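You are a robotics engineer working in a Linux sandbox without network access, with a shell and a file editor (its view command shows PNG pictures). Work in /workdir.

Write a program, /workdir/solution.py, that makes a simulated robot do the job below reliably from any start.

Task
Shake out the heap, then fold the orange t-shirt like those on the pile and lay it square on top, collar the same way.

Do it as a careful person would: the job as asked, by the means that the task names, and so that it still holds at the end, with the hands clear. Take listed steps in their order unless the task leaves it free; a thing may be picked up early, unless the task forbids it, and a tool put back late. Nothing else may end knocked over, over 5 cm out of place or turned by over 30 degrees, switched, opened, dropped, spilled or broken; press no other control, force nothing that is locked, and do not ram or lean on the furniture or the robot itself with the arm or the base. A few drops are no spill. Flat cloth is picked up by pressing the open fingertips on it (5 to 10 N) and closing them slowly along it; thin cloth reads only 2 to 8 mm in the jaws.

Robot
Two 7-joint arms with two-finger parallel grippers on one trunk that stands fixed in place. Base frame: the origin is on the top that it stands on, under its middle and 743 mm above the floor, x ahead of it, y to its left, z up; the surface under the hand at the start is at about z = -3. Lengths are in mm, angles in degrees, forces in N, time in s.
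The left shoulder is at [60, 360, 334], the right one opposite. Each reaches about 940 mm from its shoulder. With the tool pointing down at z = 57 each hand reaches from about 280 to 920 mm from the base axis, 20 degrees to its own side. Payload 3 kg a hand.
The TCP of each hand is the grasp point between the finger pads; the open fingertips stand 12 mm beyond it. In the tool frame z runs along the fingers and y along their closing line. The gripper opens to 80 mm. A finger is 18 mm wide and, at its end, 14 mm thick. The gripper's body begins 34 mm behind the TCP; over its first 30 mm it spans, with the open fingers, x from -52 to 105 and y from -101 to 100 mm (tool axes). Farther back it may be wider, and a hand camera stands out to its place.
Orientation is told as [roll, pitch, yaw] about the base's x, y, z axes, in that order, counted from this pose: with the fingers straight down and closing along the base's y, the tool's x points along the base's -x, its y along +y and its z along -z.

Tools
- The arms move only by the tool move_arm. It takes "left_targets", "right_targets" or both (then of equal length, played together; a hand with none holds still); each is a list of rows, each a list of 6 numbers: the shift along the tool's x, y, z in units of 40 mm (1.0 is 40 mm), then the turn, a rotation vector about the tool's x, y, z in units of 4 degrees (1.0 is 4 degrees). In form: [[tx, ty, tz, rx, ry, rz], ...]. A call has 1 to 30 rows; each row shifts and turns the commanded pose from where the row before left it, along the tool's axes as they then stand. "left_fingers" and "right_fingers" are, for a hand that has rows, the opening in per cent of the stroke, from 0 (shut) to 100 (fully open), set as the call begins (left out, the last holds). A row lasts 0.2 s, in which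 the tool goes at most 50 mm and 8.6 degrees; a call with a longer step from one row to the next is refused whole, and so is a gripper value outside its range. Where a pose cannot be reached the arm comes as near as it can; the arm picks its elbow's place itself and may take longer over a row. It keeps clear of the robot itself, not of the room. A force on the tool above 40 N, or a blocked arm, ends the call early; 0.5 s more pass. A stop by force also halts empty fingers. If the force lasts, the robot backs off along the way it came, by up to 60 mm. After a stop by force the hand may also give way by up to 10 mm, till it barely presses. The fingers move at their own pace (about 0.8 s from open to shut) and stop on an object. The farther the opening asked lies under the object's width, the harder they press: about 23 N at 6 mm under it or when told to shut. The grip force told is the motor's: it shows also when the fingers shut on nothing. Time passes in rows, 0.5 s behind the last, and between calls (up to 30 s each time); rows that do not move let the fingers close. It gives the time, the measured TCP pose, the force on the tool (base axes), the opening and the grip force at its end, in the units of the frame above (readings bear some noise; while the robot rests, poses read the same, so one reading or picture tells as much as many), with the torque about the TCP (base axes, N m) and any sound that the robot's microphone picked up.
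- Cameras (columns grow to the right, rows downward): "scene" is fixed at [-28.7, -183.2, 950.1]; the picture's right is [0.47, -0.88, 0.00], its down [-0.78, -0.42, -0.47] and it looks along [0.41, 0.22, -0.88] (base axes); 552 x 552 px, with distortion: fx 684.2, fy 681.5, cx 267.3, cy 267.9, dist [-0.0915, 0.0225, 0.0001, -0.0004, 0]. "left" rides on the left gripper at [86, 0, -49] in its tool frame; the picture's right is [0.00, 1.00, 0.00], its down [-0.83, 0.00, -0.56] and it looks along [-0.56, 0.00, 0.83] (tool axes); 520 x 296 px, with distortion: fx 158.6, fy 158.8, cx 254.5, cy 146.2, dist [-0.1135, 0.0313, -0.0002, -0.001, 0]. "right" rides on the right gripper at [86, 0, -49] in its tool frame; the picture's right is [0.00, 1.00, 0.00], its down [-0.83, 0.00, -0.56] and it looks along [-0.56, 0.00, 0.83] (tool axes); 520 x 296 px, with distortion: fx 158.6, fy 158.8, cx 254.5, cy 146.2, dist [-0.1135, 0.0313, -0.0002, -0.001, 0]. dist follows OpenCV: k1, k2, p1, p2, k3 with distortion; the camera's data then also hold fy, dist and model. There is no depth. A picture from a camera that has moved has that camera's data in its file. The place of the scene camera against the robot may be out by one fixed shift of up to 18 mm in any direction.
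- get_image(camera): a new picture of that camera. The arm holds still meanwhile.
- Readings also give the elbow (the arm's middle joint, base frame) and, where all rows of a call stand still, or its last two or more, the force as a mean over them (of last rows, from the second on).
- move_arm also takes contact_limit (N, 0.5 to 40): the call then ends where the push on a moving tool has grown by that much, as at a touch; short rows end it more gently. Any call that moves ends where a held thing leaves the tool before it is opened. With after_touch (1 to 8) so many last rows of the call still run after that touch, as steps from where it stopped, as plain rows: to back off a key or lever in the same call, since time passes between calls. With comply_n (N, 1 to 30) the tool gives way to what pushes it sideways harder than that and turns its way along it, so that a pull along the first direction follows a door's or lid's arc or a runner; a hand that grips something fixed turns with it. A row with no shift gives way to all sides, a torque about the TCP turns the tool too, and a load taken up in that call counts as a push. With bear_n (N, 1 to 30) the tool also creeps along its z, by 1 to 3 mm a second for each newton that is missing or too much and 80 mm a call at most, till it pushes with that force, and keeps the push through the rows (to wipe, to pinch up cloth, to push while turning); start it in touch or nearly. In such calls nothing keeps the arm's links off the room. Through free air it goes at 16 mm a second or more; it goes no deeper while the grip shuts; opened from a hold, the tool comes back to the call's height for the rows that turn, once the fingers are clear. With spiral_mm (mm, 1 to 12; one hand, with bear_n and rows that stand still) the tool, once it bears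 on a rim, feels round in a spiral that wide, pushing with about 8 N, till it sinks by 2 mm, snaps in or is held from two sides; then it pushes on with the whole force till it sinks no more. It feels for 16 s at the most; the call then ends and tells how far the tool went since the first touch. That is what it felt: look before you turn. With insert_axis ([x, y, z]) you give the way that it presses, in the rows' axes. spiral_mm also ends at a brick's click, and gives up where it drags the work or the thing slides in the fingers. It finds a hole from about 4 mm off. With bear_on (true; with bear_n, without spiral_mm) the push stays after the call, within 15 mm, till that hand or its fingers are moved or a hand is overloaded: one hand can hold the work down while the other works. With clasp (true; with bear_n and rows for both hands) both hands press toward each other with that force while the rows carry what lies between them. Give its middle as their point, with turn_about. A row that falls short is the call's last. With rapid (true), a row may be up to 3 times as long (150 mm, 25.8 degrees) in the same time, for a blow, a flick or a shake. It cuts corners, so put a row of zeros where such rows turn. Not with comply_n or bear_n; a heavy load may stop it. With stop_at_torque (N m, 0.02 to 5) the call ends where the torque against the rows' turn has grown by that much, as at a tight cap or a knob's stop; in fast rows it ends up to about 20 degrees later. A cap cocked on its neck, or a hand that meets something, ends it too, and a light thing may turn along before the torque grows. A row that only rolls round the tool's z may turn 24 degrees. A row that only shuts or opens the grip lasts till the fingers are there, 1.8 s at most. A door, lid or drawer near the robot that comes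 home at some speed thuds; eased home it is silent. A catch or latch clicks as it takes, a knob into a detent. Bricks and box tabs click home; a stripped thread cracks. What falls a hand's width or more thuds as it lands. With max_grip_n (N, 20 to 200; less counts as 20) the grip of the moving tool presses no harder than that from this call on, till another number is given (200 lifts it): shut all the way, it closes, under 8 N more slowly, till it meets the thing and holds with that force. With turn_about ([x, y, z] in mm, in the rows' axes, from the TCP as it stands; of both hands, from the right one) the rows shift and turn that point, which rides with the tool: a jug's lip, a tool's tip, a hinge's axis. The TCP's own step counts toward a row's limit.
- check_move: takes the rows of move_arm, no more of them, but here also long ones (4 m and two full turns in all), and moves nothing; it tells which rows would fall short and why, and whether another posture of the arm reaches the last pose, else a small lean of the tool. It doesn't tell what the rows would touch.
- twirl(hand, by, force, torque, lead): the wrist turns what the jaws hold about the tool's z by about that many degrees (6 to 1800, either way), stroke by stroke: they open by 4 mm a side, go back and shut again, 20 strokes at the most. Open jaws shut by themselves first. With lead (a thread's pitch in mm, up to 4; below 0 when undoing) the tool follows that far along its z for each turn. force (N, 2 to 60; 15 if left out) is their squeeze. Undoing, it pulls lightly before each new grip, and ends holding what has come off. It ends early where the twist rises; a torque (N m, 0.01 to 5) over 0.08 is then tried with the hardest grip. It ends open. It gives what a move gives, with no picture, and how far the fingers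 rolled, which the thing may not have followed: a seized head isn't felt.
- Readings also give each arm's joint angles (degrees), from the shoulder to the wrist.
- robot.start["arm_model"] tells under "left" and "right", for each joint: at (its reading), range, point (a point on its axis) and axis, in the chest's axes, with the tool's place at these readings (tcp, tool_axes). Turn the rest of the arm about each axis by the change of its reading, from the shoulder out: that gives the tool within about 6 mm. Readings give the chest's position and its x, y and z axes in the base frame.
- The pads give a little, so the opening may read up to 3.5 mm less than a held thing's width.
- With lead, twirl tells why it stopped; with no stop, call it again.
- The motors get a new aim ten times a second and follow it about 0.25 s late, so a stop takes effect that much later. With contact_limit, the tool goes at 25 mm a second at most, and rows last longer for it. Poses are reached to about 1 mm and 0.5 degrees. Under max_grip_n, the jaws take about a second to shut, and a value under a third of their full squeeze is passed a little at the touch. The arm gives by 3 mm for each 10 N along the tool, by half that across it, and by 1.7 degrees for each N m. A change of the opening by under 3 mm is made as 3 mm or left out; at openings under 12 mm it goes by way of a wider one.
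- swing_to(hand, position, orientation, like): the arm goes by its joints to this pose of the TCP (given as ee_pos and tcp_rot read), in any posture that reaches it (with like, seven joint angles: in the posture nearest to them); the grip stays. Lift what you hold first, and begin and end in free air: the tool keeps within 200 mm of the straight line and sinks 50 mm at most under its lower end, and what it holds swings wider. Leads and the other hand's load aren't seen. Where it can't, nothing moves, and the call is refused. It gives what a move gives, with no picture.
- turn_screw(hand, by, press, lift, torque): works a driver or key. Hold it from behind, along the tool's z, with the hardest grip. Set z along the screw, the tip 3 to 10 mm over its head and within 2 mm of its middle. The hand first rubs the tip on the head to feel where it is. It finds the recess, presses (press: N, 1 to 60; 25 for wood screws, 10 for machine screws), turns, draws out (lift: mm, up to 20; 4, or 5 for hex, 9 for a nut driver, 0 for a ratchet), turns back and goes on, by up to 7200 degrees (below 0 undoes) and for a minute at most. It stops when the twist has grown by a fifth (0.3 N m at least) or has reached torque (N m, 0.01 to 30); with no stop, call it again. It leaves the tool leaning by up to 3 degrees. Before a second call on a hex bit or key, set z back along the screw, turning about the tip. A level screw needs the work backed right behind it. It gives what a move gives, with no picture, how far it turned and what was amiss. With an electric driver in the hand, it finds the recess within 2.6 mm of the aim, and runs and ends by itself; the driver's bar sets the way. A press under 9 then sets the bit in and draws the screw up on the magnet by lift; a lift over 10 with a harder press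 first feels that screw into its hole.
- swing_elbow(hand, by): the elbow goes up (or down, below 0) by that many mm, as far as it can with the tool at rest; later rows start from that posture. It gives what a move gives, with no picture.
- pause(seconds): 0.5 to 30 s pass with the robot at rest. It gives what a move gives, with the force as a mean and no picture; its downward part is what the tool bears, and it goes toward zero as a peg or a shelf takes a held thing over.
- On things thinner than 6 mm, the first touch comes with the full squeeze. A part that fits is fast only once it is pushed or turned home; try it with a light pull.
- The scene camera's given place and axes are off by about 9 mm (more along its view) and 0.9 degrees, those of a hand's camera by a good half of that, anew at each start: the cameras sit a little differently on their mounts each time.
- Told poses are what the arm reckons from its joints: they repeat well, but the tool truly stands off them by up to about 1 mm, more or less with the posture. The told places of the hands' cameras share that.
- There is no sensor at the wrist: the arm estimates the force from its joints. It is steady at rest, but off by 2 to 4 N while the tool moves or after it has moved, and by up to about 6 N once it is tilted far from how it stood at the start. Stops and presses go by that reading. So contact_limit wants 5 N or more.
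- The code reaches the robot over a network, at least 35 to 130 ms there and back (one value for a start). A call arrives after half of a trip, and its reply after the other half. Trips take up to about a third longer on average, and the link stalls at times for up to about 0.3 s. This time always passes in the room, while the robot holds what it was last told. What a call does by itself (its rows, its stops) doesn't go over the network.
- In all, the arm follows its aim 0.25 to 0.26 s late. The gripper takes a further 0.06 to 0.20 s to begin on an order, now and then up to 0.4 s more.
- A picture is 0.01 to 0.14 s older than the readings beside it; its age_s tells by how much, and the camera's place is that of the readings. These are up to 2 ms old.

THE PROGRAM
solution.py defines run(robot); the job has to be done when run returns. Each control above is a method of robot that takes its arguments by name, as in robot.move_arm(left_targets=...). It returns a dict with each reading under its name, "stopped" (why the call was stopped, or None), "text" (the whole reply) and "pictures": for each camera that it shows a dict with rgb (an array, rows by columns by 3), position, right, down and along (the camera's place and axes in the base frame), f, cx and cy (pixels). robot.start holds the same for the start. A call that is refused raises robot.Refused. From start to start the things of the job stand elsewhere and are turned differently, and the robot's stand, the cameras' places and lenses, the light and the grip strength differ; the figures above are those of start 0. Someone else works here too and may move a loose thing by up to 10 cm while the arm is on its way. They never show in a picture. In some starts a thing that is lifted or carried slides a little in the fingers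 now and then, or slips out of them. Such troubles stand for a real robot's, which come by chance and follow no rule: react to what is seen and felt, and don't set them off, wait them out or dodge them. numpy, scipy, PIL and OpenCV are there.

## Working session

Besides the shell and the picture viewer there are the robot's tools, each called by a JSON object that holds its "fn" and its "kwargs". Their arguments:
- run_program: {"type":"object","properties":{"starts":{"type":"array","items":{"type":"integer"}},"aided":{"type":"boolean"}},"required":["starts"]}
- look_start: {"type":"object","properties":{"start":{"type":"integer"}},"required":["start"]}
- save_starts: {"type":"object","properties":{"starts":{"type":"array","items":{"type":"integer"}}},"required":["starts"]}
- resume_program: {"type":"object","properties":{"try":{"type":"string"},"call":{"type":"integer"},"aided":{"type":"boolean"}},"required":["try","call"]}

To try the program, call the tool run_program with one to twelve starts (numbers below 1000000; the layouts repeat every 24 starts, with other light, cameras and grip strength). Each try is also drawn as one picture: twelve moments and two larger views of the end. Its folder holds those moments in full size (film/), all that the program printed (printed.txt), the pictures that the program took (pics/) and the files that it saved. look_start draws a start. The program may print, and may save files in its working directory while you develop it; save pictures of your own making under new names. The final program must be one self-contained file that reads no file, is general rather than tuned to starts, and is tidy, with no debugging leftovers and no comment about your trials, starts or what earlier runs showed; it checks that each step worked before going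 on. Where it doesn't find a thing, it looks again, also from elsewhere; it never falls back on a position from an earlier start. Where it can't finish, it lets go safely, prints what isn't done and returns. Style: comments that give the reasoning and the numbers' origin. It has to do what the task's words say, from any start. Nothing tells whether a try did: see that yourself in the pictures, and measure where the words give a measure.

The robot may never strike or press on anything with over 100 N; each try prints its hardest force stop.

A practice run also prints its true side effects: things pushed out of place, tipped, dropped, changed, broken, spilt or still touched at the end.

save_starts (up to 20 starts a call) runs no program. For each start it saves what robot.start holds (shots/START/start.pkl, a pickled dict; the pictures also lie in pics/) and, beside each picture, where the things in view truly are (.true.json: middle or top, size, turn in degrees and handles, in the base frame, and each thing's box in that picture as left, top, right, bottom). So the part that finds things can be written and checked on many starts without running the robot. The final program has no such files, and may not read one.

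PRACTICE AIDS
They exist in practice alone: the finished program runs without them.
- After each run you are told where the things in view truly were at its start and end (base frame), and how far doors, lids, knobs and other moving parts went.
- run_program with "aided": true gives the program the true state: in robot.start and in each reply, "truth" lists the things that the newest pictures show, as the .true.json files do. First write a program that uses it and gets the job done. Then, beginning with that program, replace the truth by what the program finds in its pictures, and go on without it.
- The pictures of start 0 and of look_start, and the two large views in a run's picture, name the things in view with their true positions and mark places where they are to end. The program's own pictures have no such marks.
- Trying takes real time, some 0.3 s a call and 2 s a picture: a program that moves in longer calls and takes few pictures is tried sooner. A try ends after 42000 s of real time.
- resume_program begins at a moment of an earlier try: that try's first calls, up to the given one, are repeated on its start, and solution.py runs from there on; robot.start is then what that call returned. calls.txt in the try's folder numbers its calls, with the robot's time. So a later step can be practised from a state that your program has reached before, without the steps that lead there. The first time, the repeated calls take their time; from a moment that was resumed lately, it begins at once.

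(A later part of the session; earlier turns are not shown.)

```bash
cd /workdir && cat dev/lib0.py && cat dev/geo.py && cat dev/tile.py && cat dev/t1.py && ls runs | head -80 && ls dev view | head -100
```

```text
import numpy as np, cv2, pickle, time
from scipy.spatial.transform import Rotation as Rot
R0=np.diag([-1.,1.,-1.])
def rpy2R(rpy): return Rot.from_euler('xyz',rpy,degrees=True).as_matrix()@R0
def R2rpy(R): return Rot.from_matrix(R@R0).as_euler('xyz',degrees=True)
def ori(yaw=0,pitch=0,roll=0): return rpy2R([roll,pitch,yaw])
class Bot:
    def __init__(s,robot):
        s.r=robot; s.last=robot.start; s.n=0; s.t0=time.time()
    def pose(s,h): return np.array(s.last[h+'_ee_pos']),rpy2R(s.last[h+'_tcp_rot'])
    def show(s,tag=''):
        l=s.last
        print(f"[{time.time()-s.t0:.0f}s t={l['t']}] {tag} stop={l['stopped']}",*[f"{h[0]}:{l[h+'_ee_pos']} {l[h+'_tcp_rot']} F{l[h+'_contact_force']} w{l[h+'_gripper_width']}" for h in('left','right')])
    def play(s,paths,fingers={},**kw):
        n=len(next(iter(paths.values())))
        rows={}
        for h,path in paths.items():
            p,R=s.pose(h); rr=[]
            for q,Q in path:
                rr.append([*(R.T@(q-p)/40),*(Rot.from_matrix(R.T@Q).as_rotvec(degrees=True)/4)]); p,R=q,Q
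            rows[h]=np.array(rr).tolist()
        for i in range(0,n,30):
            a={h+'_targets':rows[h][i:i+30] for h in paths}
            a.update({h+'_fingers':v for h,v in fingers.items()})
            s.last=s.r.move_arm(**a,**kw)
            if s.last['stopped']: break
        return s.last
    def go(s,step=45,fingers={},rstep=8,extra=0,**goals):
        kw={k:goals.pop(k) for k in list(goals) if k not in('left','right')}
        goals={h:(g if isinstance(g,list) else [g]) for h,g in goals.items()}
        cur={h:s.pose(h) for h in goals}; paths={h:[] for h in goals}
        for k in range(len(next(iter(goals.values())))):
            n=1; seg={}
            for h in goals:
                q,Q=goals[h][k]; p,R=cur[h]
                q=p if q is None else np.array(q,float); Q=R if Q is None else Q
                rv=Rot.from_matrix(Q@R.T).as_rotvec()
                n=max(n,int(np.ceil(np.linalg.norm(q-p)/step)),int(np.ceil(np.degrees(np.linalg.norm(rv))/rstep)))
                seg[h]=(p,R,q,rv); cur[h]=(q,Q)
            for h,(p,R,q,rv) in seg.items():
                paths[h]+=[(p+(q-p)*i/n,Rot.from_rotvec(rv*i/n).as_matrix()@R) for i in range(1,n+1)]
        for h in paths: paths[h]+=[paths[h][-1]]*extra
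        r=s.play(paths,fingers,**kw); s.show('go'); return r
    def still(s,hands,n,fingers=None,**kw):
        a={h+'_targets':[[0]*6]*n for h in hands}
        if fingers is not None: a.update({h+'_fingers':fingers for h in hands})
        s.last=s.r.move_arm(**a,**kw); s.show('still'); return s.last
    def pic(s,cam,name=None):
        r=s.r.get_image(camera=cam); p=r['pictures'][cam]; s.n+=1
        s.truth=r.get('truth')
        return p
    def shirt(s,cam):
        s.pic(cam)
        for t in s.truth or []:
            if t['name']=='orange t-shirt':
                print('   truth',t['own_corners'],t['neck'],t['centre'],t['lies_open'])
                return np.array(t['own_corners']+[t['neck'],t['centre']])
        print('   no truth')
def startno():
    import os; return int(os.getcwd().split('start')[-1].split('_')[0])
import numpy as np, cv2
def project(pic, P):
    P=np.asarray(P,float); d=P-np.asarray(pic['position'])
    z=d@np.asarray(pic['along']); zz=np.maximum(z,1e-6)
    x=d@np.asarray(pic['right'])/zz; y=d@np.asarray(pic['down'])/zz
    k1,k2,p1,p2,k3=pic['dist']; r2=x*x+y*y
    g=1+r2*(k1+r2*(k2+r2*k3))
    u=(x*g+2*p1*x*y+p2*(r2+2*x*x))*pic['f']+pic['cx']
    v=(y*g+p1*(r2+2*y*y)+2*p2*x*y)*pic['fy']+pic['cy']
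    return np.stack([u,v],-1), z
def ortho(pic, x0,x1,y0,y1,res,z=0):
    X,Y=np.meshgrid(np.arange(x1,x0,-res),np.arange(y1,y0,-res),indexing='ij')
    uv,d=project(pic,np.stack([X,Y,np.full(X.shape,z)],-1))
    h,w=pic['rgb'].shape[:2]
    ok=(d>1)&(uv[...,0]>=0)&(uv[...,0]<=w-1)&(uv[...,1]>=0)&(uv[...,1]<=h-1)
    uv=np.clip(uv,-10,5000).astype(np.float32)
    im=cv2.remap(pic['rgb'],uv[...,0],uv[...,1],cv2.INTER_CUBIC)
    im[~ok]=0
    return im,ok
import json,glob
def load(f):
    f=f[:-4] if f.endswith('.png') else f
    p=json.load(open(f+'.json')); p={k:(np.array(v) if isinstance(v,list) else v) for k,v in p.items()}
    p['rgb']=cv2.imread(f+'.png')[...,::-1].copy(); return p
def survey(s):
    d=glob.glob(f'/workdir/runs/00[67]_start{s}')[0]
    return [load(f) for f in sorted(glob.glob(d+'/pics/*.png'))[3:]]
import sys,cv2,numpy as np,os
def tile(ims,cols,out,names=None):
    h=max(i.shape[0] for i in ims); w=max(i.shape[1] for i in ims)
    rows=(len(ims)+cols-1)//cols
    o=np.zeros((rows*h,cols*w,3),np.uint8)
    for k,i in enumerate(ims):
        if i.ndim==2: i=np.dstack([i]*3)
        i=np.ascontiguousarray(i).copy()
        if names: cv2.putText(i,str(names[k]),(3,16),0,.55,(0,0,0),3); cv2.putText(i,str(names[k]),(3,16),0,.55,(0,255,255),1)
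        o[k//cols*h:k//cols*h+i.shape[0],k%cols*w:k%cols*w+i.shape[1]]=i
    cv2.imwrite(out,o,[cv2.IMWRITE_JPEG_QUALITY,92] if out.endswith('jpg') else [])
if __name__=='__main__':
    out,cols,sc=sys.argv[1],int(sys.argv[2]),float(sys.argv[3])
    fs=sys.argv[4:]
    ims=[cv2.imread(f) for f in fs]
    ims=[cv2.resize(i,None,fx=sc*296/i.shape[0],fy=sc*296/i.shape[0],interpolation=cv2.INTER_CUBIC if sc*296>i.shape[0] else cv2.INTER_AREA) for i in ims]
    tile(ims,cols,out,[os.path.basename(f)[:-4] for f in fs])
import sys,time,pickle; sys.path.insert(0,'dev')
from geo import *
from sol import *
from tile import tile
ims=[]; LAY={}
for s in range(24):
    P=survey(s); t0=time.time()
    cl=HandCamera([P[i] for i in (0,2,4)]); cr=HandCamera([P[i] for i in (1,3,5)])
    V=[View(P[i],(cl,cr)[i%2]) for i in range(6)]
    tb=find_table(V); t1=time.time()
    g=Grid(tb.origin,760,6)
    pile,sc=find_pile(V,-3,g,depth_in_box(tb.to_local(g.xy),TABLE_SIZE)>-20)
    T=pickle.load(open(glob.glob(f'runs/00[67]_start{s}/truth.pkl')[0],'rb'))
    tp=[t for t in T.values() if t['name'].startswith('folded') and t['centre'][2]>15]
    e=''
    if tp:
        f=Frame(tp[0]['centre'][:2],tp[0]['yaw']+90); e=(f.to_local(pile.origin).round(),wrap(pile.angle-f.angle))
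    print(s,tb.origin,tb.angle,pile.origin,pile.angle,round(float(sc),2),e,round(cl.table_colour,2),round(t1-t0,1),round(time.time()-t1,1))
    LAY[s]=(tb.origin,tb.angle,pile.origin,pile.angle)
    g=Grid((200,0),800,6.5)
    m=mean_seen(np.array([v.orange(g.xy,0) for v in V]),-2)
    im=cv2.applyColorMap(np.clip((m+1.2)*110,0,255).astype(np.uint8),cv2.COLORMAP_TURBO)
    for f,(a,b) in ((tb,TABLE_SIZE),(pile,PILE_SIZE)):
        cv2.polylines(im,[np.int32(g.index(f.to_base(box(-a/2,a/2,-b/2,b/2)))[:,::-1])],True,(255,255,255))
    cv2.polylines(im,[np.int32(g.index(pile.to_base([[0,0],[122,0]]))[:,::-1])],True,(255,255,255))
    ims.append(im[::-1,::-1])
tile(ims,6,'view/a.jpg',list(range(24))); pickle.dump(LAY,open('dev/lay.pkl','wb'))
002_start1
004_start2
005_start2
005_start26
005_start50
006_start0
006_start1
006_start10
006_start11
006_start2
006_start3
006_start4
006_start5
006_start6
006_start7
006_start8
006_start9
007_start12
007_start13
007_start14
007_start15
007_start16
007_start17
007_start18
007_start19
007_start20
007_start21
007_start22
007_start23
dev:
build.sh
col.py
colours.pkl
e1.py
e2.py
e3.py
fing.py
geo.py
lay.pkl
lib0.py
mos.py
sheet.py
sol.py
t1.py
t2.py
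t3.py
t4.py
tile.py

view:
a.jpg
b.jpg
mos.jpg
sheet0.jpg
sheet1.jpg
sheet2.jpg
sheet3.jpg
```

```bash
cd /workdir && cat dev/e3.py && cat dev/e2.py | head -80; python3 -c "
import pickle
L=pickle.load(open('dev/lay.pkl','rb'))
for s,v in L.items(): print(s,v)
"; ls runs/005_start2 runs/005_start2/film; ls shots 2>/dev/null | head
```

```text
def run(robot):
    b=Bot(robot); T={}
    def pics(*c):
        for k in c:
            b.pic(k)
            for t in b.truth or []: T[(t['name'],t['centre'][2])]=t
    b.go(left=((430,250,450),ori(0,34)),right=((430,-250,450),ori(0,34)))
    pics('left','right')
    b.go(left=((350,180,450),ori(0,60)),right=((350,-180,450),ori(0,60)))
    pics('left','right')
    b.go(left=((540,330,400),ori(0,15)),right=((540,-330,400),ori(0,15)))
    pics('left','right')
    b.go(left=((400,450,420),ori(-45,34)),right=((400,-450,420),ori(45,34)))
    pics('left','right','scene')
    b.go(left=((430,0,300),ori(-45,34)))
    pics('left')
    b.go(left=((400,450,420),ori(-45,34)),right=((430,0,300),ori(45,34)))
    pics('right')
    pickle.dump(T,open('truth.pkl','wb'))
    r=robot.check_move(right_targets=[[0,0,1,0,0,0],[-10,0,10,0,0,0],[0,0,0,0,0,60]]); print(r.keys(), r['text'])
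    r=robot.check_move(right_targets=[[0,0,1,0,0,0]],left_targets=[[0,0,1,0,0,0]]); print({k:v for k,v in r.items() if k!='pictures'})
    print('.'*1500)
def run(robot):
    b=Bot(robot); v=startno()//24; ZT=-6
    look=((420,330,400),ori(-90,-56))
    if v in (0,1):
        b.go(left=look,right=((412,-149,130),ori(0,0)),fingers={'right':60},rapid=True,step=80,rstep=20)
        b.go(right=((412,-149,55),None),step=40)
        b.still(['right'],1,0)
        b.go(right=[((412,-250,500),None),((412,-330,450),None),((412,-250,300),None),((412,50,70),None)],rapid=True,step=80)
        b.still(['right'],1,100)
        b.go(right=((412,-200,250),ori(0,34)),rapid=True,step=80,rstep=20)
        k=b.shirt('right')
        i=0 if k[0,1]<k[1,1] else 1
        d=k[5,:2]-k[i,:2]; d/=np.linalg.norm(d); g=k[i,:2]+d*20
        yaw=90 if v==0 else 0
        j=1-i
    else:
        k=b.shirt('scene'); i=2; j=3; g=k[2,:2]; yaw=45
    b.go(left=look,right=((*g,100),ori(yaw)),rapid=True,step=80,rstep=20,fingers={'right':80})
    b.go(right=((*g,ZT+12),None),step=30)
    b.still(['right'],1,0)
    b.go(right=((450,-120,680),ori(0)),rapid=True,step=80,extra=3)
    k=b.shirt('left'); b.pic('right')
    b.go(right=[((450,-120,600),None),((450,-120,680),None)]*2,rapid=True,step=100,extra=3)
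    k=b.shirt('left'); b.pic('right')
    d=k[j,:2]-k[5,:2]; a=(90-np.degrees(np.arctan2(d[1],d[0]))+100)%360-100
    print('turn',a,d)
    a=min(a,215)
    for f in (0.5,1):
        b.go(right=(None,ori(a*f)),rstep=22,extra=2)
        k=b.shirt('left'); b.pic('right')
    p=k[j]
    b.go(left=(p+[0,150,10],ori(-90,-90)),rapid=True,step=80,rstep=20)
    k=b.shirt('left'); p=k[j]
    b.go(left=(p+[0,-15,12],ori(-90,-90)),step=40)
    b.shirt('left')
    b.still(['left'],1,0)
    w=150 if j<2 else 230
    b.go(left=[((450,100,500),ori(-90,-70)),((450,-170+w,560),ori(-90,-30))],right=[((450,-150,640),ori(90,0)),((450,-170-w,560),ori(90,-30))],rapid=True,step=60,rstep=20)
    b.shirt('left'); b.pic('right'); b.pic('scene')
    for e in (10,20,30):
        b.go(left=((450,-170+w+e,560),None),right=((450,-170-w-e,560),None))
        if b.last['right_contact_force'][1]-b.last['left_contact_force'][1]>10: break
    w+=e-5
    b.shirt('left'); b.pic('right')
    path=[(450,480),(450,580),(450,480),(450,580),(720,560),(700,450),(600,250),(400,90),(230,30)]
    b.go(left=[((x,-170+w,z),None) for x,z in path],right=[((x,-170-w,z),None) for x,z in path],rapid=True,step=100 if v%2 else 60)
    b.shirt('left')
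    b.still(['left','right'],1,70)
    b.go(left=[((250,-170+w,120),None),((420,300,350),ori(0,34))],right=[((300,-170-w,120),None),((450,-170,300),ori(0,34))],rapid=True,step=80,rstep=20)
    b.shirt('right');b.pic('left')
0 (array([ 330., -220.]), 146.5, array([ 524., -566.]), 30.0)
1 (array([270.,  90.]), 52.0, array([602., 194.]), 150.0)
2 (array([320., -30.]), 104.75, array([454., 356.]), 210.0)
3 (array([320., 130.]), 35.25, array([676., 162.]), 140.0)
4 (array([270., 100.]), 39.25, array([590., 180.]), 110.0)
5 (array([110.,   0.]), 40.0, array([-212.,  -70.]), 320.0)
6 (array([300., 110.]), 42.5, array([584., 136.]), 150.0)
7 (array([ 280., -180.]), 136.75, array([ 426., -490.]), 70.0)
8 (array([210.,  50.]), 84.0, array([398., 250.]), 190.0)
9 (array([190.,  70.]), 88.0, array([342., 276.]), 200.0)
10 (array([330., 140.]), 36.0, array([698., 130.]), 120.0)
11 (array([180.,  30.]), 31.25, array([-184.,  -64.]), 290.0)
12 (array([270., 180.]), 41.5, array([584., 212.]), 150.0)
13 (array([360., 160.]), 33.75, array([656., 102.]), 140.0)
14 (array([ 20., -20.]), 37.5, array([-326.,  -48.]), 300.0)
15 (array([120.,  20.]), 42.5, array([-268.,  -44.]), 320.0)
16 (array([140.,  20.]), 45.75, array([-170., -140.]), 310.0)
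17 (array([160.,  10.]), 42.5, array([-192., -156.]), 320.0)
18 (array([160.,   0.]), 47.25, array([-198., -148.]), 330.0)
19 (array([180., 130.]), 84.0, array([404., 360.]), 150.0)
20 (array([240., -50.]), 95.25, array([380., 252.]), 170.0)
21 (array([190., 120.]), 102.5, array([306., 404.]), 200.0)
22 (array([100., -50.]), 44.0, array([-180., -156.]), 340.0)
23 (array([ 270., -100.]), 136.0, array([ 326., -362.]), 40.0)
runs/005_start2:
calls.txt
film
film.png
p001_right.pkl
p002_left.pkl
p003_right.pkl
p004_left.pkl
p005_right.pkl
p006_left.pkl
p007_right.pkl
p008_left.pkl
p009_right.pkl
p010_left.pkl
p011_left.pkl
p012_left.pkl
p013_right.pkl
p014_scene.pkl
p015_left.pkl
p016_right.pkl
p017_left.pkl
p018_right.pkl
p019_left.pkl
pics
printed.txt
solution.py

runs/005_start2/film:
00_0s.png
01_6s.png
02_11s.png
03_11s.png
04_16s.png
05_22s.png
06_28s.png
07_38s.png
08_41s.png
09_41s.png
10_50s.png
11_54s.png
0
1
10
11
12
13
14
15
16
17
```

View /workdir/view/sheet0.jpg

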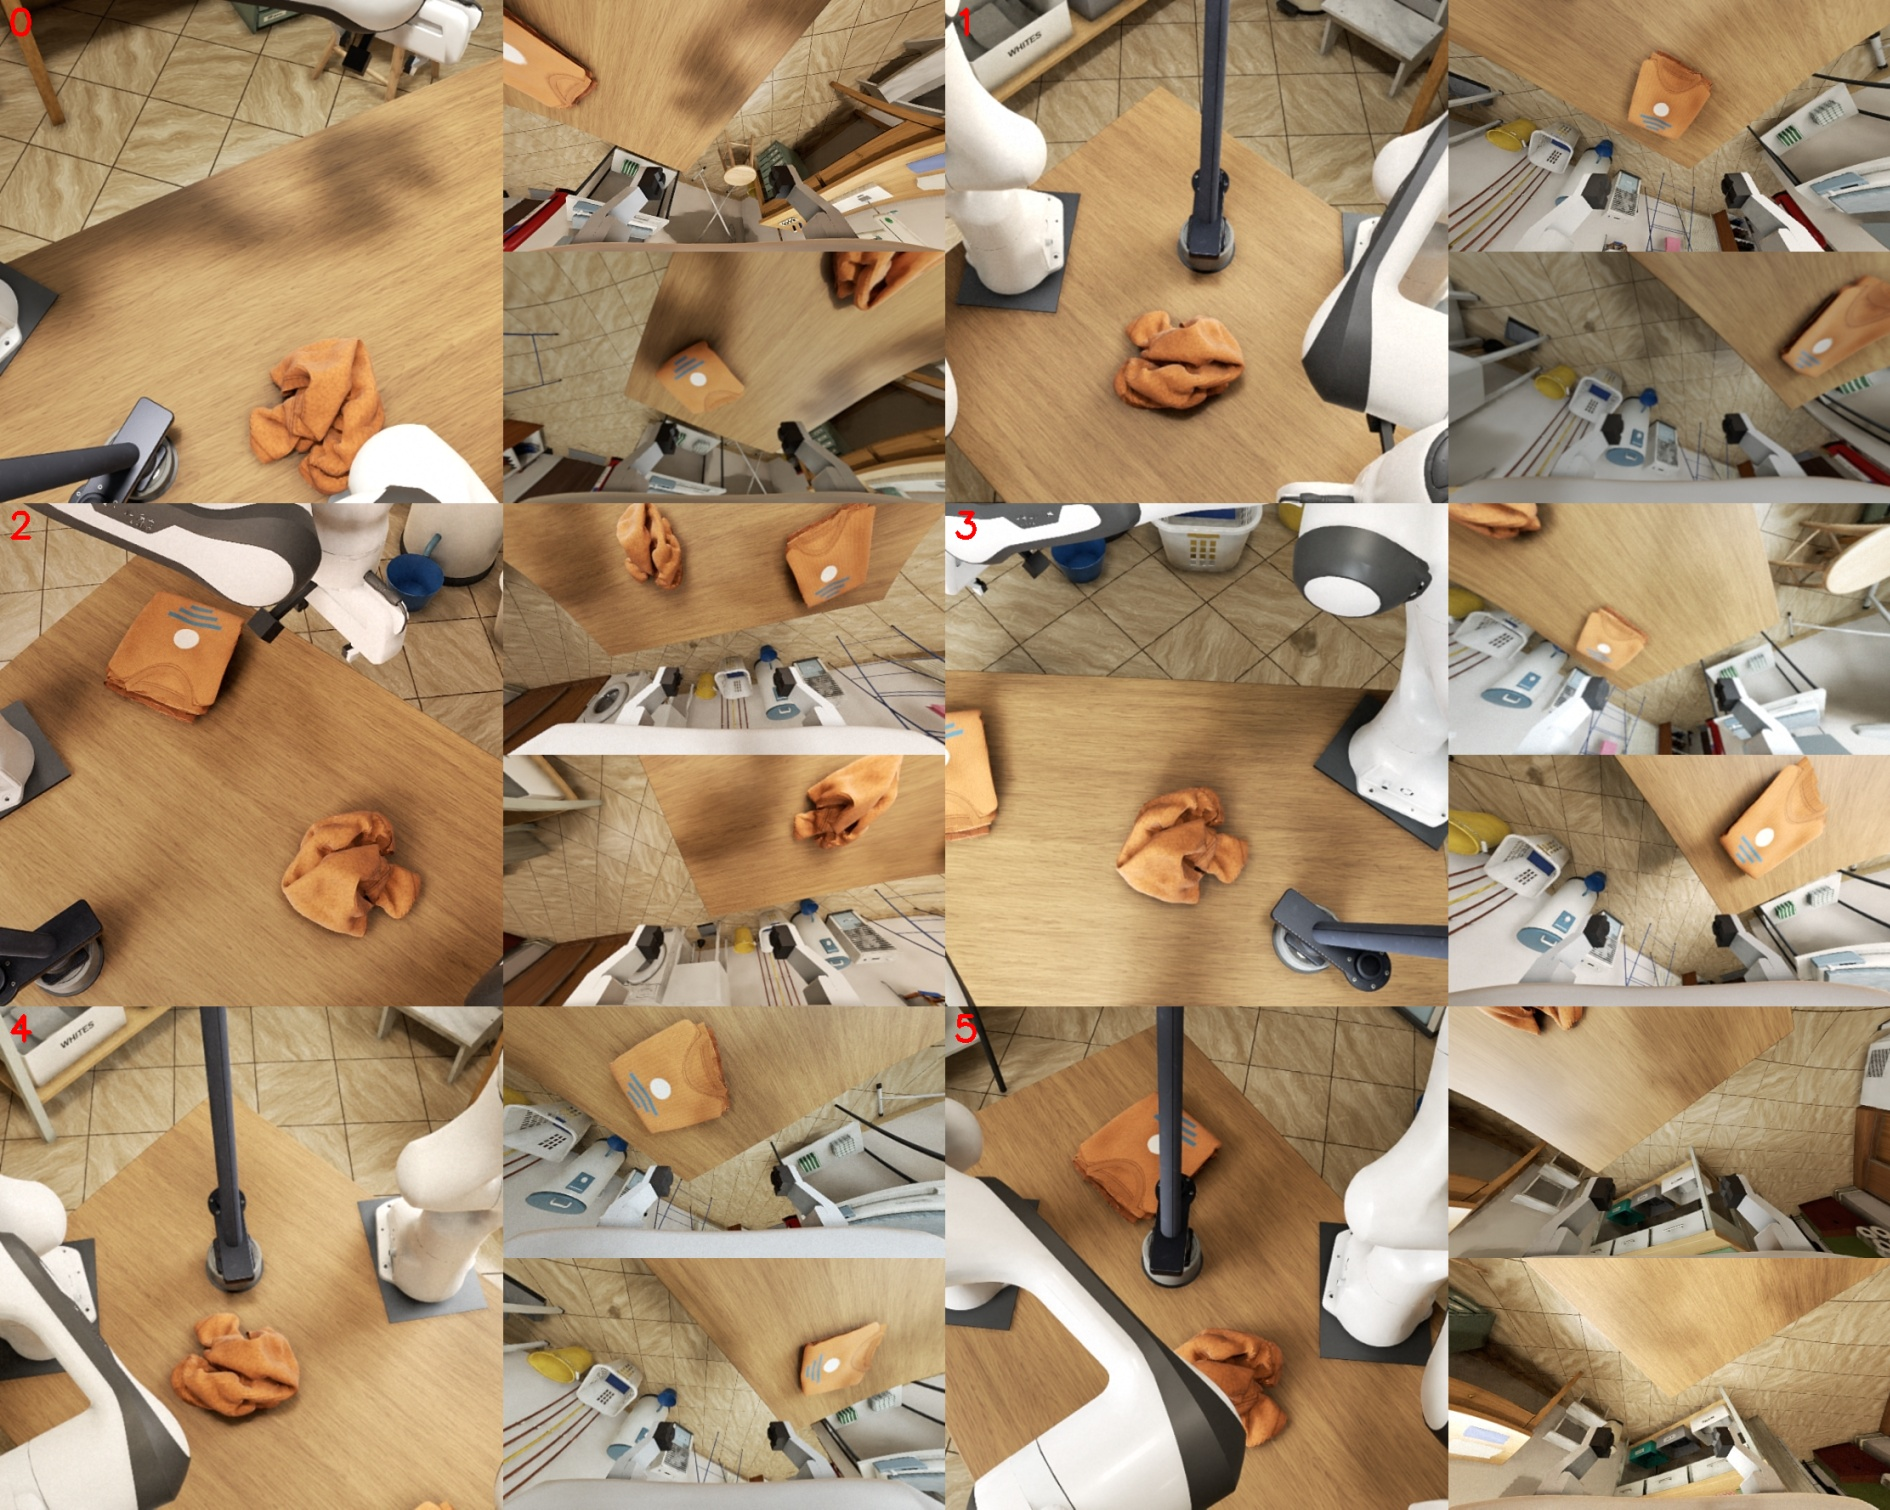

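View /workdir/runs/005_start50/film.png

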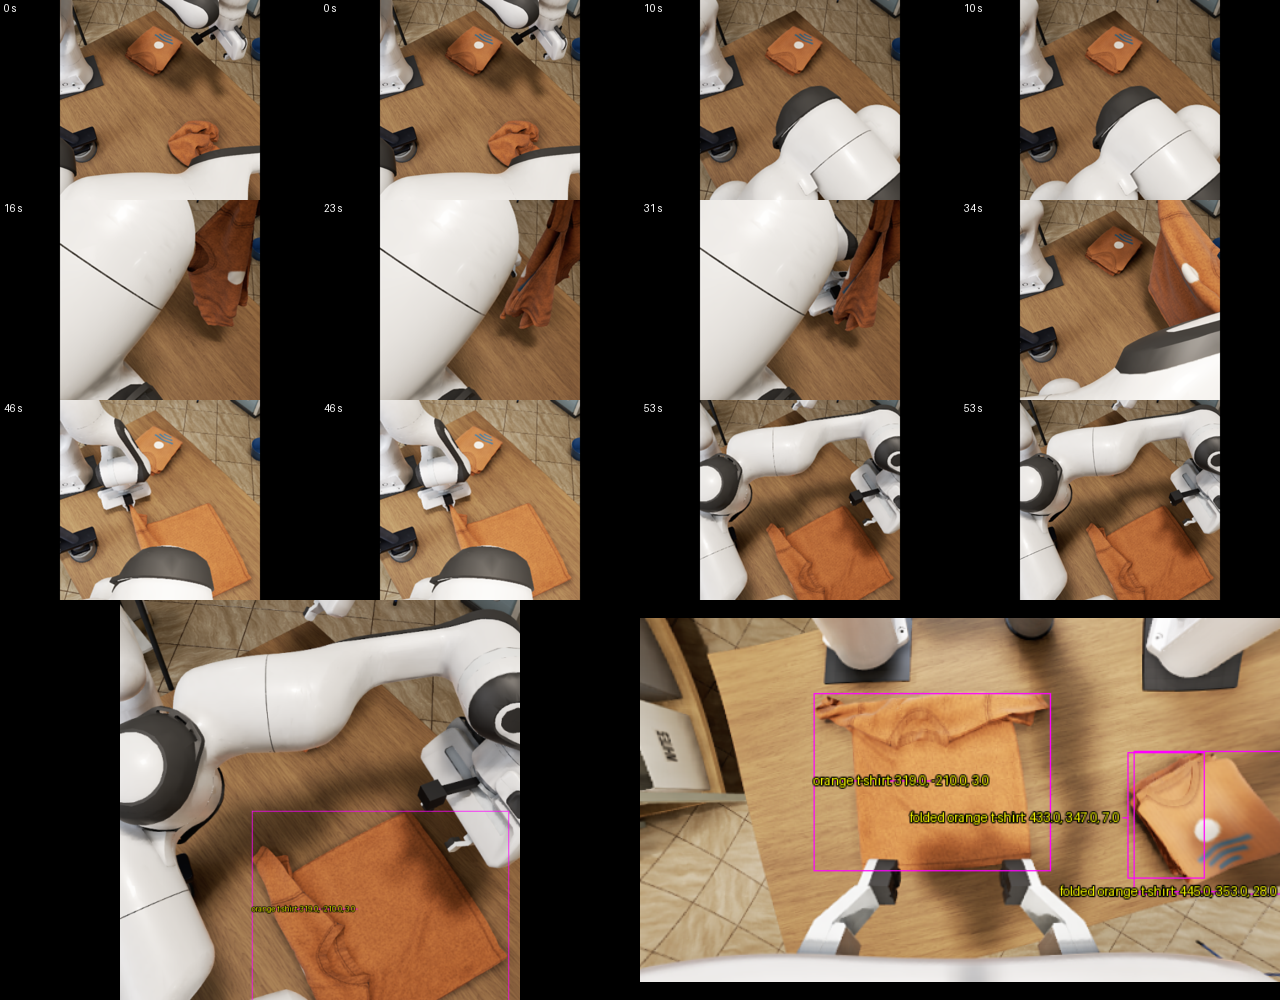

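```bash
cd /workdir && python3 -c "
import pickle,numpy as np
np.set_printoptions(precision=3,suppress=True)
s=pickle.load(open('shots/0/start.pkl','rb'))
print(s.keys())
import pprint; pprint.pprint(s['arm_model']['right'],width=200)
pprint.pprint(s['arm_model']['left'],width=200)
for k in range(24):
    try:
        s=pickle.load(open(f'shots/{k}/start.pkl','rb'))
        print(k,s['left_ee_pos'],s['left_tcp_rot'],s['right_ee_pos'],s['right_tcp_rot'])
    except Exception as e: print(k,e)
"; cat runs/005_start50/printed.txt | cut -c1-260 | tail -40
```

```text
dict_keys(['stopped', 'text', 't', 'left_ee_pos', 'left_tcp_rot', 'left_contact_force', 'left_ft_torque', 'left_gripper_width', 'left_grip_force', 'left_joint angles', 'left_elbow', 'right_ee_pos', 'right_tcp_rot', 'right_contact_force', 'right_ft_torque', 'right_gripper_width', 'right_grip_force', 'right_joint angles', 'right_elbow', 'chest position', 'chest axes', 'pictures', 'arm_model'])
{'at': [-26.55, -36.75, 0.94, 156.93, 0.67, 59.86, -26.2],
 'axis': [[0.0, 0.0, 1.0], [0.4469, 0.8946, 0.0], [-0.5353, 0.2674, 0.8013], [0.4351, 0.9003, -0.0098], [0.7762, -0.3806, -0.5027], [0.4403, 0.8978, 0.0002], [-0.0005, 0.0005, -1.0]],
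 'point': [[60.0, -360.0, 0.0], [60.0, -360.0, 0.0], [-109.1, -275.5, 253.2], [-49.4, -303.8, 302.6], [286.3, -467.4, 180.9], [286.3, -467.4, 180.9], [365.3, -506.1, 73.8]],
 'range': [[-164.0, 164.0], [-99.0, 99.0], [-164.0, 164.0], [6.0, 174.0], [-164.0, 164.0], [-33.0, 179.0], [-209.0, 119.0]],
 'slides': [False, False, False, False, False, False, False],
 'tcp': [365.2, -506.0, -26.2],
 'tool_axes': [[-1.0, -0.0012, 0.0005], [-0.0012, 1.0, 0.0005], [-0.0005, 0.0005, -1.0]]}
{'at': [36.64, 16.84, 3.74, 92.89, -1.15, 70.29, 40.61],
 'axis': [[0.0, 0.0, -1.0], [0.5968, 0.8024, 0.0], [-0.2325, 0.173, -0.9571], [0.6457, 0.7634, -0.0189], [-0.7147, 0.6129, 0.337], [0.651, 0.7591, 0.0], [-0.0003, 0.0002, 1.0]],
 'point': [[60.0, 360.0, 0.0], [60.0, 360.0, 0.0], [133.5, 305.3, 302.5], [193.5, 254.0, 278.6], [490.1, 1.8, 226.9], [490.1, 1.8, 226.9], [556.9, -55.5, 119.9]],
 'range': [[-164.0, 164.0], [-99.0, 99.0], [-164.0, 164.0], [6.0, 174.0], [-164.0, 164.0], [-33.0, 179.0], [-209.0, 119.0]],
 'slides': [False, False, False, False, False, False, False],
 'tcp': [557.0, -55.5, 19.9],
 'tool_axes': [[-1.0, 0.0001, -0.0003], [0.0001, 1.0, -0.0002], [0.0003, -0.0002, -1.0]]}
0 [557.2, -55.5, 353.9] [0.0, 0.0, 0.0] [365.3, -505.8, 307.9] [0.0, 0.0, 0.1]
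1 [502.0, 200.1, 353.9] [0.0, 0.0, 0.0] [566.5, -297.1, 342.1] [0.0, -0.1, 0.0]
2 [482.7, 43.7, 367.5] [0.0, 0.0, -0.1] [464.6, -470.5, 352.8] [0.0, -0.1, -0.1]
3 [435.0, 377.0, 340.1] [0.0, 0.0, 0.0] [679.7, -106.7, 299.8] [0.1, -0.1, 0.0]
4 [591.9, 302.4, 270.6] [0.0, 0.0, 0.0] [511.7, -181.9, 327.6] [0.0, 0.0, 0.0]
5 [436.5, 377.8, 322.1] [0.1, -0.1, 0.0] [534.5, 48.8, 369.6] [0.0, 0.1, 0.0]
6 [464.2, 341.2, 314.3] [0.0, -0.1, 0.1] [511.8, -130.4, 364.7] [0.1, 0.0, -0.1]
7 [557.5, -50.6, 343.4] [0.0, 0.0, 0.0] [387.3, -522.7, 281.4] [0.0, 0.0, 0.0]
8 [553.8, 83.9, 279.6] [0.0, 0.0, 0.1] [420.4, -369.6, 349.3] [0.0, 0.0, 0.0]
9 [526.9, 114.1, 331.8] [0.0, 0.1, 0.1] [500.5, -368.9, 291.3] [0.0, 0.0, 0.0]
10 [513.2, 403.7, 358.8] [0.0, 0.0, -0.1] [632.7, -108.0, 314.3] [-0.1, 0.0, -0.1]
11 [500.1, 382.2, 281.1] [0.0, 0.0, 0.0] [578.3, -72.6, 350.8] [0.0, 0.0, -0.1]
12 [442.1, 505.4, 350.1] [0.0, 0.0, 0.0] [527.1, 75.0, 280.2] [0.0, 0.0, 0.1]
13 [439.4, 421.7, 355.8] [0.0, 0.0, 0.0] [628.9, -14.5, 285.8] [0.0, -0.1, 0.0]
14 [458.9, 490.9, 317.7] [0.0, 0.0, 0.0] [578.3, 1.4, 306.9] [0.0, 0.0, 0.0]
15 [351.4, 467.4, 346.9] [0.0, 0.1, 0.0] [647.9, -34.4, 348.9] [0.1, -0.1, -0.1]
16 [418.5, 496.3, 369.2] [0.0, 0.0, 0.0] [556.0, -4.2, 273.6] [0.0, 0.0, 0.0]
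17 [458.0, 491.6, 326.3] [0.0, 0.0, 0.0] [484.3, -19.7, 363.4] [0.0, 0.0, 0.1]
18 [494.6, 382.9, 265.4] [0.0, 0.1, 0.0] [528.0, 11.5, 305.7] [0.1, -0.1, 0.0]
19 [464.5, 295.0, 357.5] [0.0, 0.0, 0.0] [578.9, -227.5, 308.8] [0.0, -0.1, 0.1]
20 [484.6, -22.7, 317.1] [0.0, 0.0, 0.0] [373.8, -431.8, 316.2] [0.0, 0.0, 0.0]
21 [545.0, 220.4, 276.4] [0.0, 0.0, 0.0] [508.1, -250.9, 290.3] [0.0, 0.0, 0.0]
22 [546.4, 390.8, 262.5] [0.0, 0.0, 0.0] [663.0, -91.3, 303.7] [0.0, -0.1, -0.1]
23 [498.3, 132.1, 362.0] [0.0, 0.0, 0.0] [553.0, -280.9, 358.0] [0.0, 0.0, 0.0]
   truth [[361.0, -110.0, -2.0], [427.0, -128.0, -2.0], [454.0, -241.0, 1.0], [393.0, -190.0, -2.0]] [394.0, -175.0, 65.0] [412.0, -149.0, 32.0] 0.17
[3s t=2.8] go stop=None l:[419.5, 330.0, 398.8] [-0.2, -55.9, -90.0] F[0.0, 0.8, -1.0] w80.0 r:[453.9, -242.1, 100.3] [0.0, -0.2, 45.0] F[0.6, 0.4, -0.9] w64.0
[18s t=4.5] go stop=stopped in row 4 (right hand): the force on the tool passed its limit at 117 N (the readings are from after the stop); the commanded pose is now the measured one l:[419.5, 330.2, 398.9] [-0.2, -55.9, -90.0] F[0.1, 0.1, -1.1] w80.0 r:[454.8,
[107s t=10.1] still stop=None l:[419.5, 330.2, 398.9] [-0.2, -55.9, -90.0] F[0.3, 0.2, -1.1] w80.0 r:[454.2, -240.9, 13.2] [0.0, -0.5, 45.4] F[1.3, 0.8, 4.5] w6.7
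[154s t=14.0] go stop=None l:[419.5, 330.2, 398.9] [-0.2, -55.9, -90.0] F[0.1, 2.6, -1.8] w80.0 r:[454.7, -118.1, 678.7] [-0.3, 0.3, -0.4] F[0.6, 0.9, -1.6] w4.2
   truth [[489.0, -93.0, 142.0], [513.0, -183.0, 317.0], [459.0, -119.0, 670.0], [440.0, -105.0, 191.0]] [381.0, -84.0, 458.0] [472.0, -112.0, 399.0] 0.08
[185s t=16.5] go stop=None l:[419.5, 330.1, 398.9] [-0.2, -55.9, -90.0] F[-0.6, 3.4, -1.2] w80.0 r:[449.7, -120.4, 680.5] [-0.2, 0.3, -0.4] F[0.7, 0.8, -1.0] w4.2
   truth [[473.0, -105.0, 139.0], [517.0, -175.0, 317.0], [454.0, -121.0, 672.0], [436.0, -131.0, 190.0]] [399.0, -58.0, 457.0] [465.0, -119.0, 399.0] 0.08
turn 247.5205656028969 [-29. -12.]
[215s t=18.8] go stop=None l:[419.5, 330.1, 398.9] [-0.2, -55.9, -90.0] F[-0.5, 3.4, -1.3] w80.0 r:[449.7, -120.2, 680.4] [0.0, 0.1, 107.6] F[0.9, 0.7, -1.4] w3.8
   truth [[439.0, -115.0, 138.0], [435.0, -33.0, 314.0], [449.0, -116.0, 672.0], [477.0, -119.0, 190.0]] [402.0, -162.0, 449.0] [447.0, -109.0, 398.0] 0.08
[245s t=21.0] go stop=None l:[419.5, 330.2, 398.9] [-0.2, -55.9, -90.0] F[-0.6, 3.4, -1.3] w80.0 r:[450.0, -120.2, 680.3] [-0.2, 0.3, -145.1] F[0.1, 0.3, -0.1] w3.8
   truth [[455.0, -130.0, 137.0], [391.0, -183.0, 312.0], [445.0, -123.0, 672.0], [429.0, -107.0, 189.0]] [512.0, -128.0, 447.0] [442.0, -131.0, 397.0] 0.08
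[267s t=23.0] go stop=None l:[429.4, 42.9, 199.0] [-82.8, -90.0, -7.4] F[0.1, 4.2, 1.4] w80.0 r:[450.0, -120.6, 680.5] [-0.2, 0.3, -145.3] F[-0.4, 0.1, -1.0] w3.8
   truth [[446.0, -141.0, 137.0], [367.0, -144.0, 315.0], [445.0, -122.0, 672.0], [435.0, -103.0, 189.0]] [510.0, -147.0, 449.0] [438.0, -131.0, 397.0] 0.08
[286s t=24.9] go stop=None l:[435.8, -117.7, 201.3] [-42.9, -90.0, -46.6] F[0.6, 4.8, 0.3] w80.0 r:[450.0, -120.6, 680.2] [-0.2, 0.3, -145.2] F[0.9, 0.5, -1.6] w3.8
   truth [[451.0, -156.0, 138.0], [370.0, -154.0, 315.0], [445.0, -123.0, 672.0], [437.0, -121.0, 188.0]] [509.0, -156.0, 450.0] [440.0, -138.0, 397.0] 0.07
[347s t=30.6] still stop=None l:[435.7, -117.2, 201.1] [-50.4, -90.0, -39.2] F[0.6, 4.8, 0.3] w2.9 r:[450.0, -120.0, 680.1] [-0.2, 0.3, -145.2] F[0.5, 0.9, -2.0] w3.8
[388s t=33.9] go stop=None l:[450.7, 59.2, 559.9] [0.0, -29.9, -89.9] F[-2.0, 2.5, -0.3] w2.9 r:[450.1, -399.9, 560.7] [0.1, -29.7, 90.0] F[2.1, 1.3, -1.3] w3.8
   truth [[461.0, 1.0, 201.0], [415.0, -331.0, 202.0], [451.0, -391.0, 556.0], [452.0, 73.0, 564.0]] [510.0, -192.0, 489.0] [442.0, -176.0, 430.0] 0.23
[405s t=35.0] go stop=None l:[449.4, 69.0, 560.2] [0.0, -30.0, -89.9] F[-1.2, -1.8, -3.6] w2.9 r:[450.2, -410.0, 560.0] [0.2, -29.7, 90.0] F[1.1, 2.0, -0.3] w3.8
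[416s t=35.8] go stop=None l:[449.9, 80.6, 559.8] [0.0, -30.0, -90.0] F[-0.2, -1.7, -1.8] w2.9 r:[449.8, -419.9, 559.8] [0.2, -29.8, 90.1] F[0.0, 1.8, -1.0] w3.8
[426s t=36.6] go stop=None l:[450.8, 89.1, 559.7] [-0.1, -30.0, -89.9] F[-0.5, -3.9, -1.6] w2.9 r:[450.2, -429.7, 559.9] [0.1, -29.9, 90.2] F[1.2, 4.8, -0.7] w3.8
   truth [[450.0, 1.0, 222.0], [422.0, -326.0, 216.0], [451.0, -421.0, 556.0], [451.0, 100.0, 566.0]] [457.0, -191.0, 499.0] [445.0, -179.0, 451.0] 0.14
[548s t=45.6] go stop=None l:[229.2, 89.5, 29.9] [0.1, -29.6, -90.2] F[1.8, -3.3, 0.3] w2.9 r:[235.4, -424.8, 31.8] [0.2, -30.0, 90.0] F[0.3, 2.6, 0.2] w3.8
   truth [[553.0, -2.0, -2.0], [547.0, -348.0, -1.0], [236.0, -416.0, 28.0], [230.0, 100.0, 36.0]] [280.0, -191.0, 3.0] [324.0, -180.0, 9.0] 0.71
[562s t=47.1] still stop=None l:[230.3, 87.8, 30.5] [-0.2, -29.7, -90.2] F[0.0, 2.6, -1.2] w55.7 r:[236.8, -426.0, 32.4] [0.2, -30.0, 90.0] F[0.3, 0.0, -0.5] w55.7
[588s t=53.1] go stop=None l:[418.4, 301.2, 350.2] [-0.3, 33.8, 0.2] F[-2.3, -0.7, 1.7] w55.7 r:[448.7, -168.2, 299.5] [-0.2, 33.8, 0.4] F[-1.9, -0.1, -0.4] w55.7
   truth [[528.0, -5.0, -2.0], [555.0, -352.0, -1.0], [213.0, -433.0, 18.0], [213.0, 22.0, 6.0]] [288.0, -234.0, 12.0] [319.0, -210.0, 3.0] 0.71
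```

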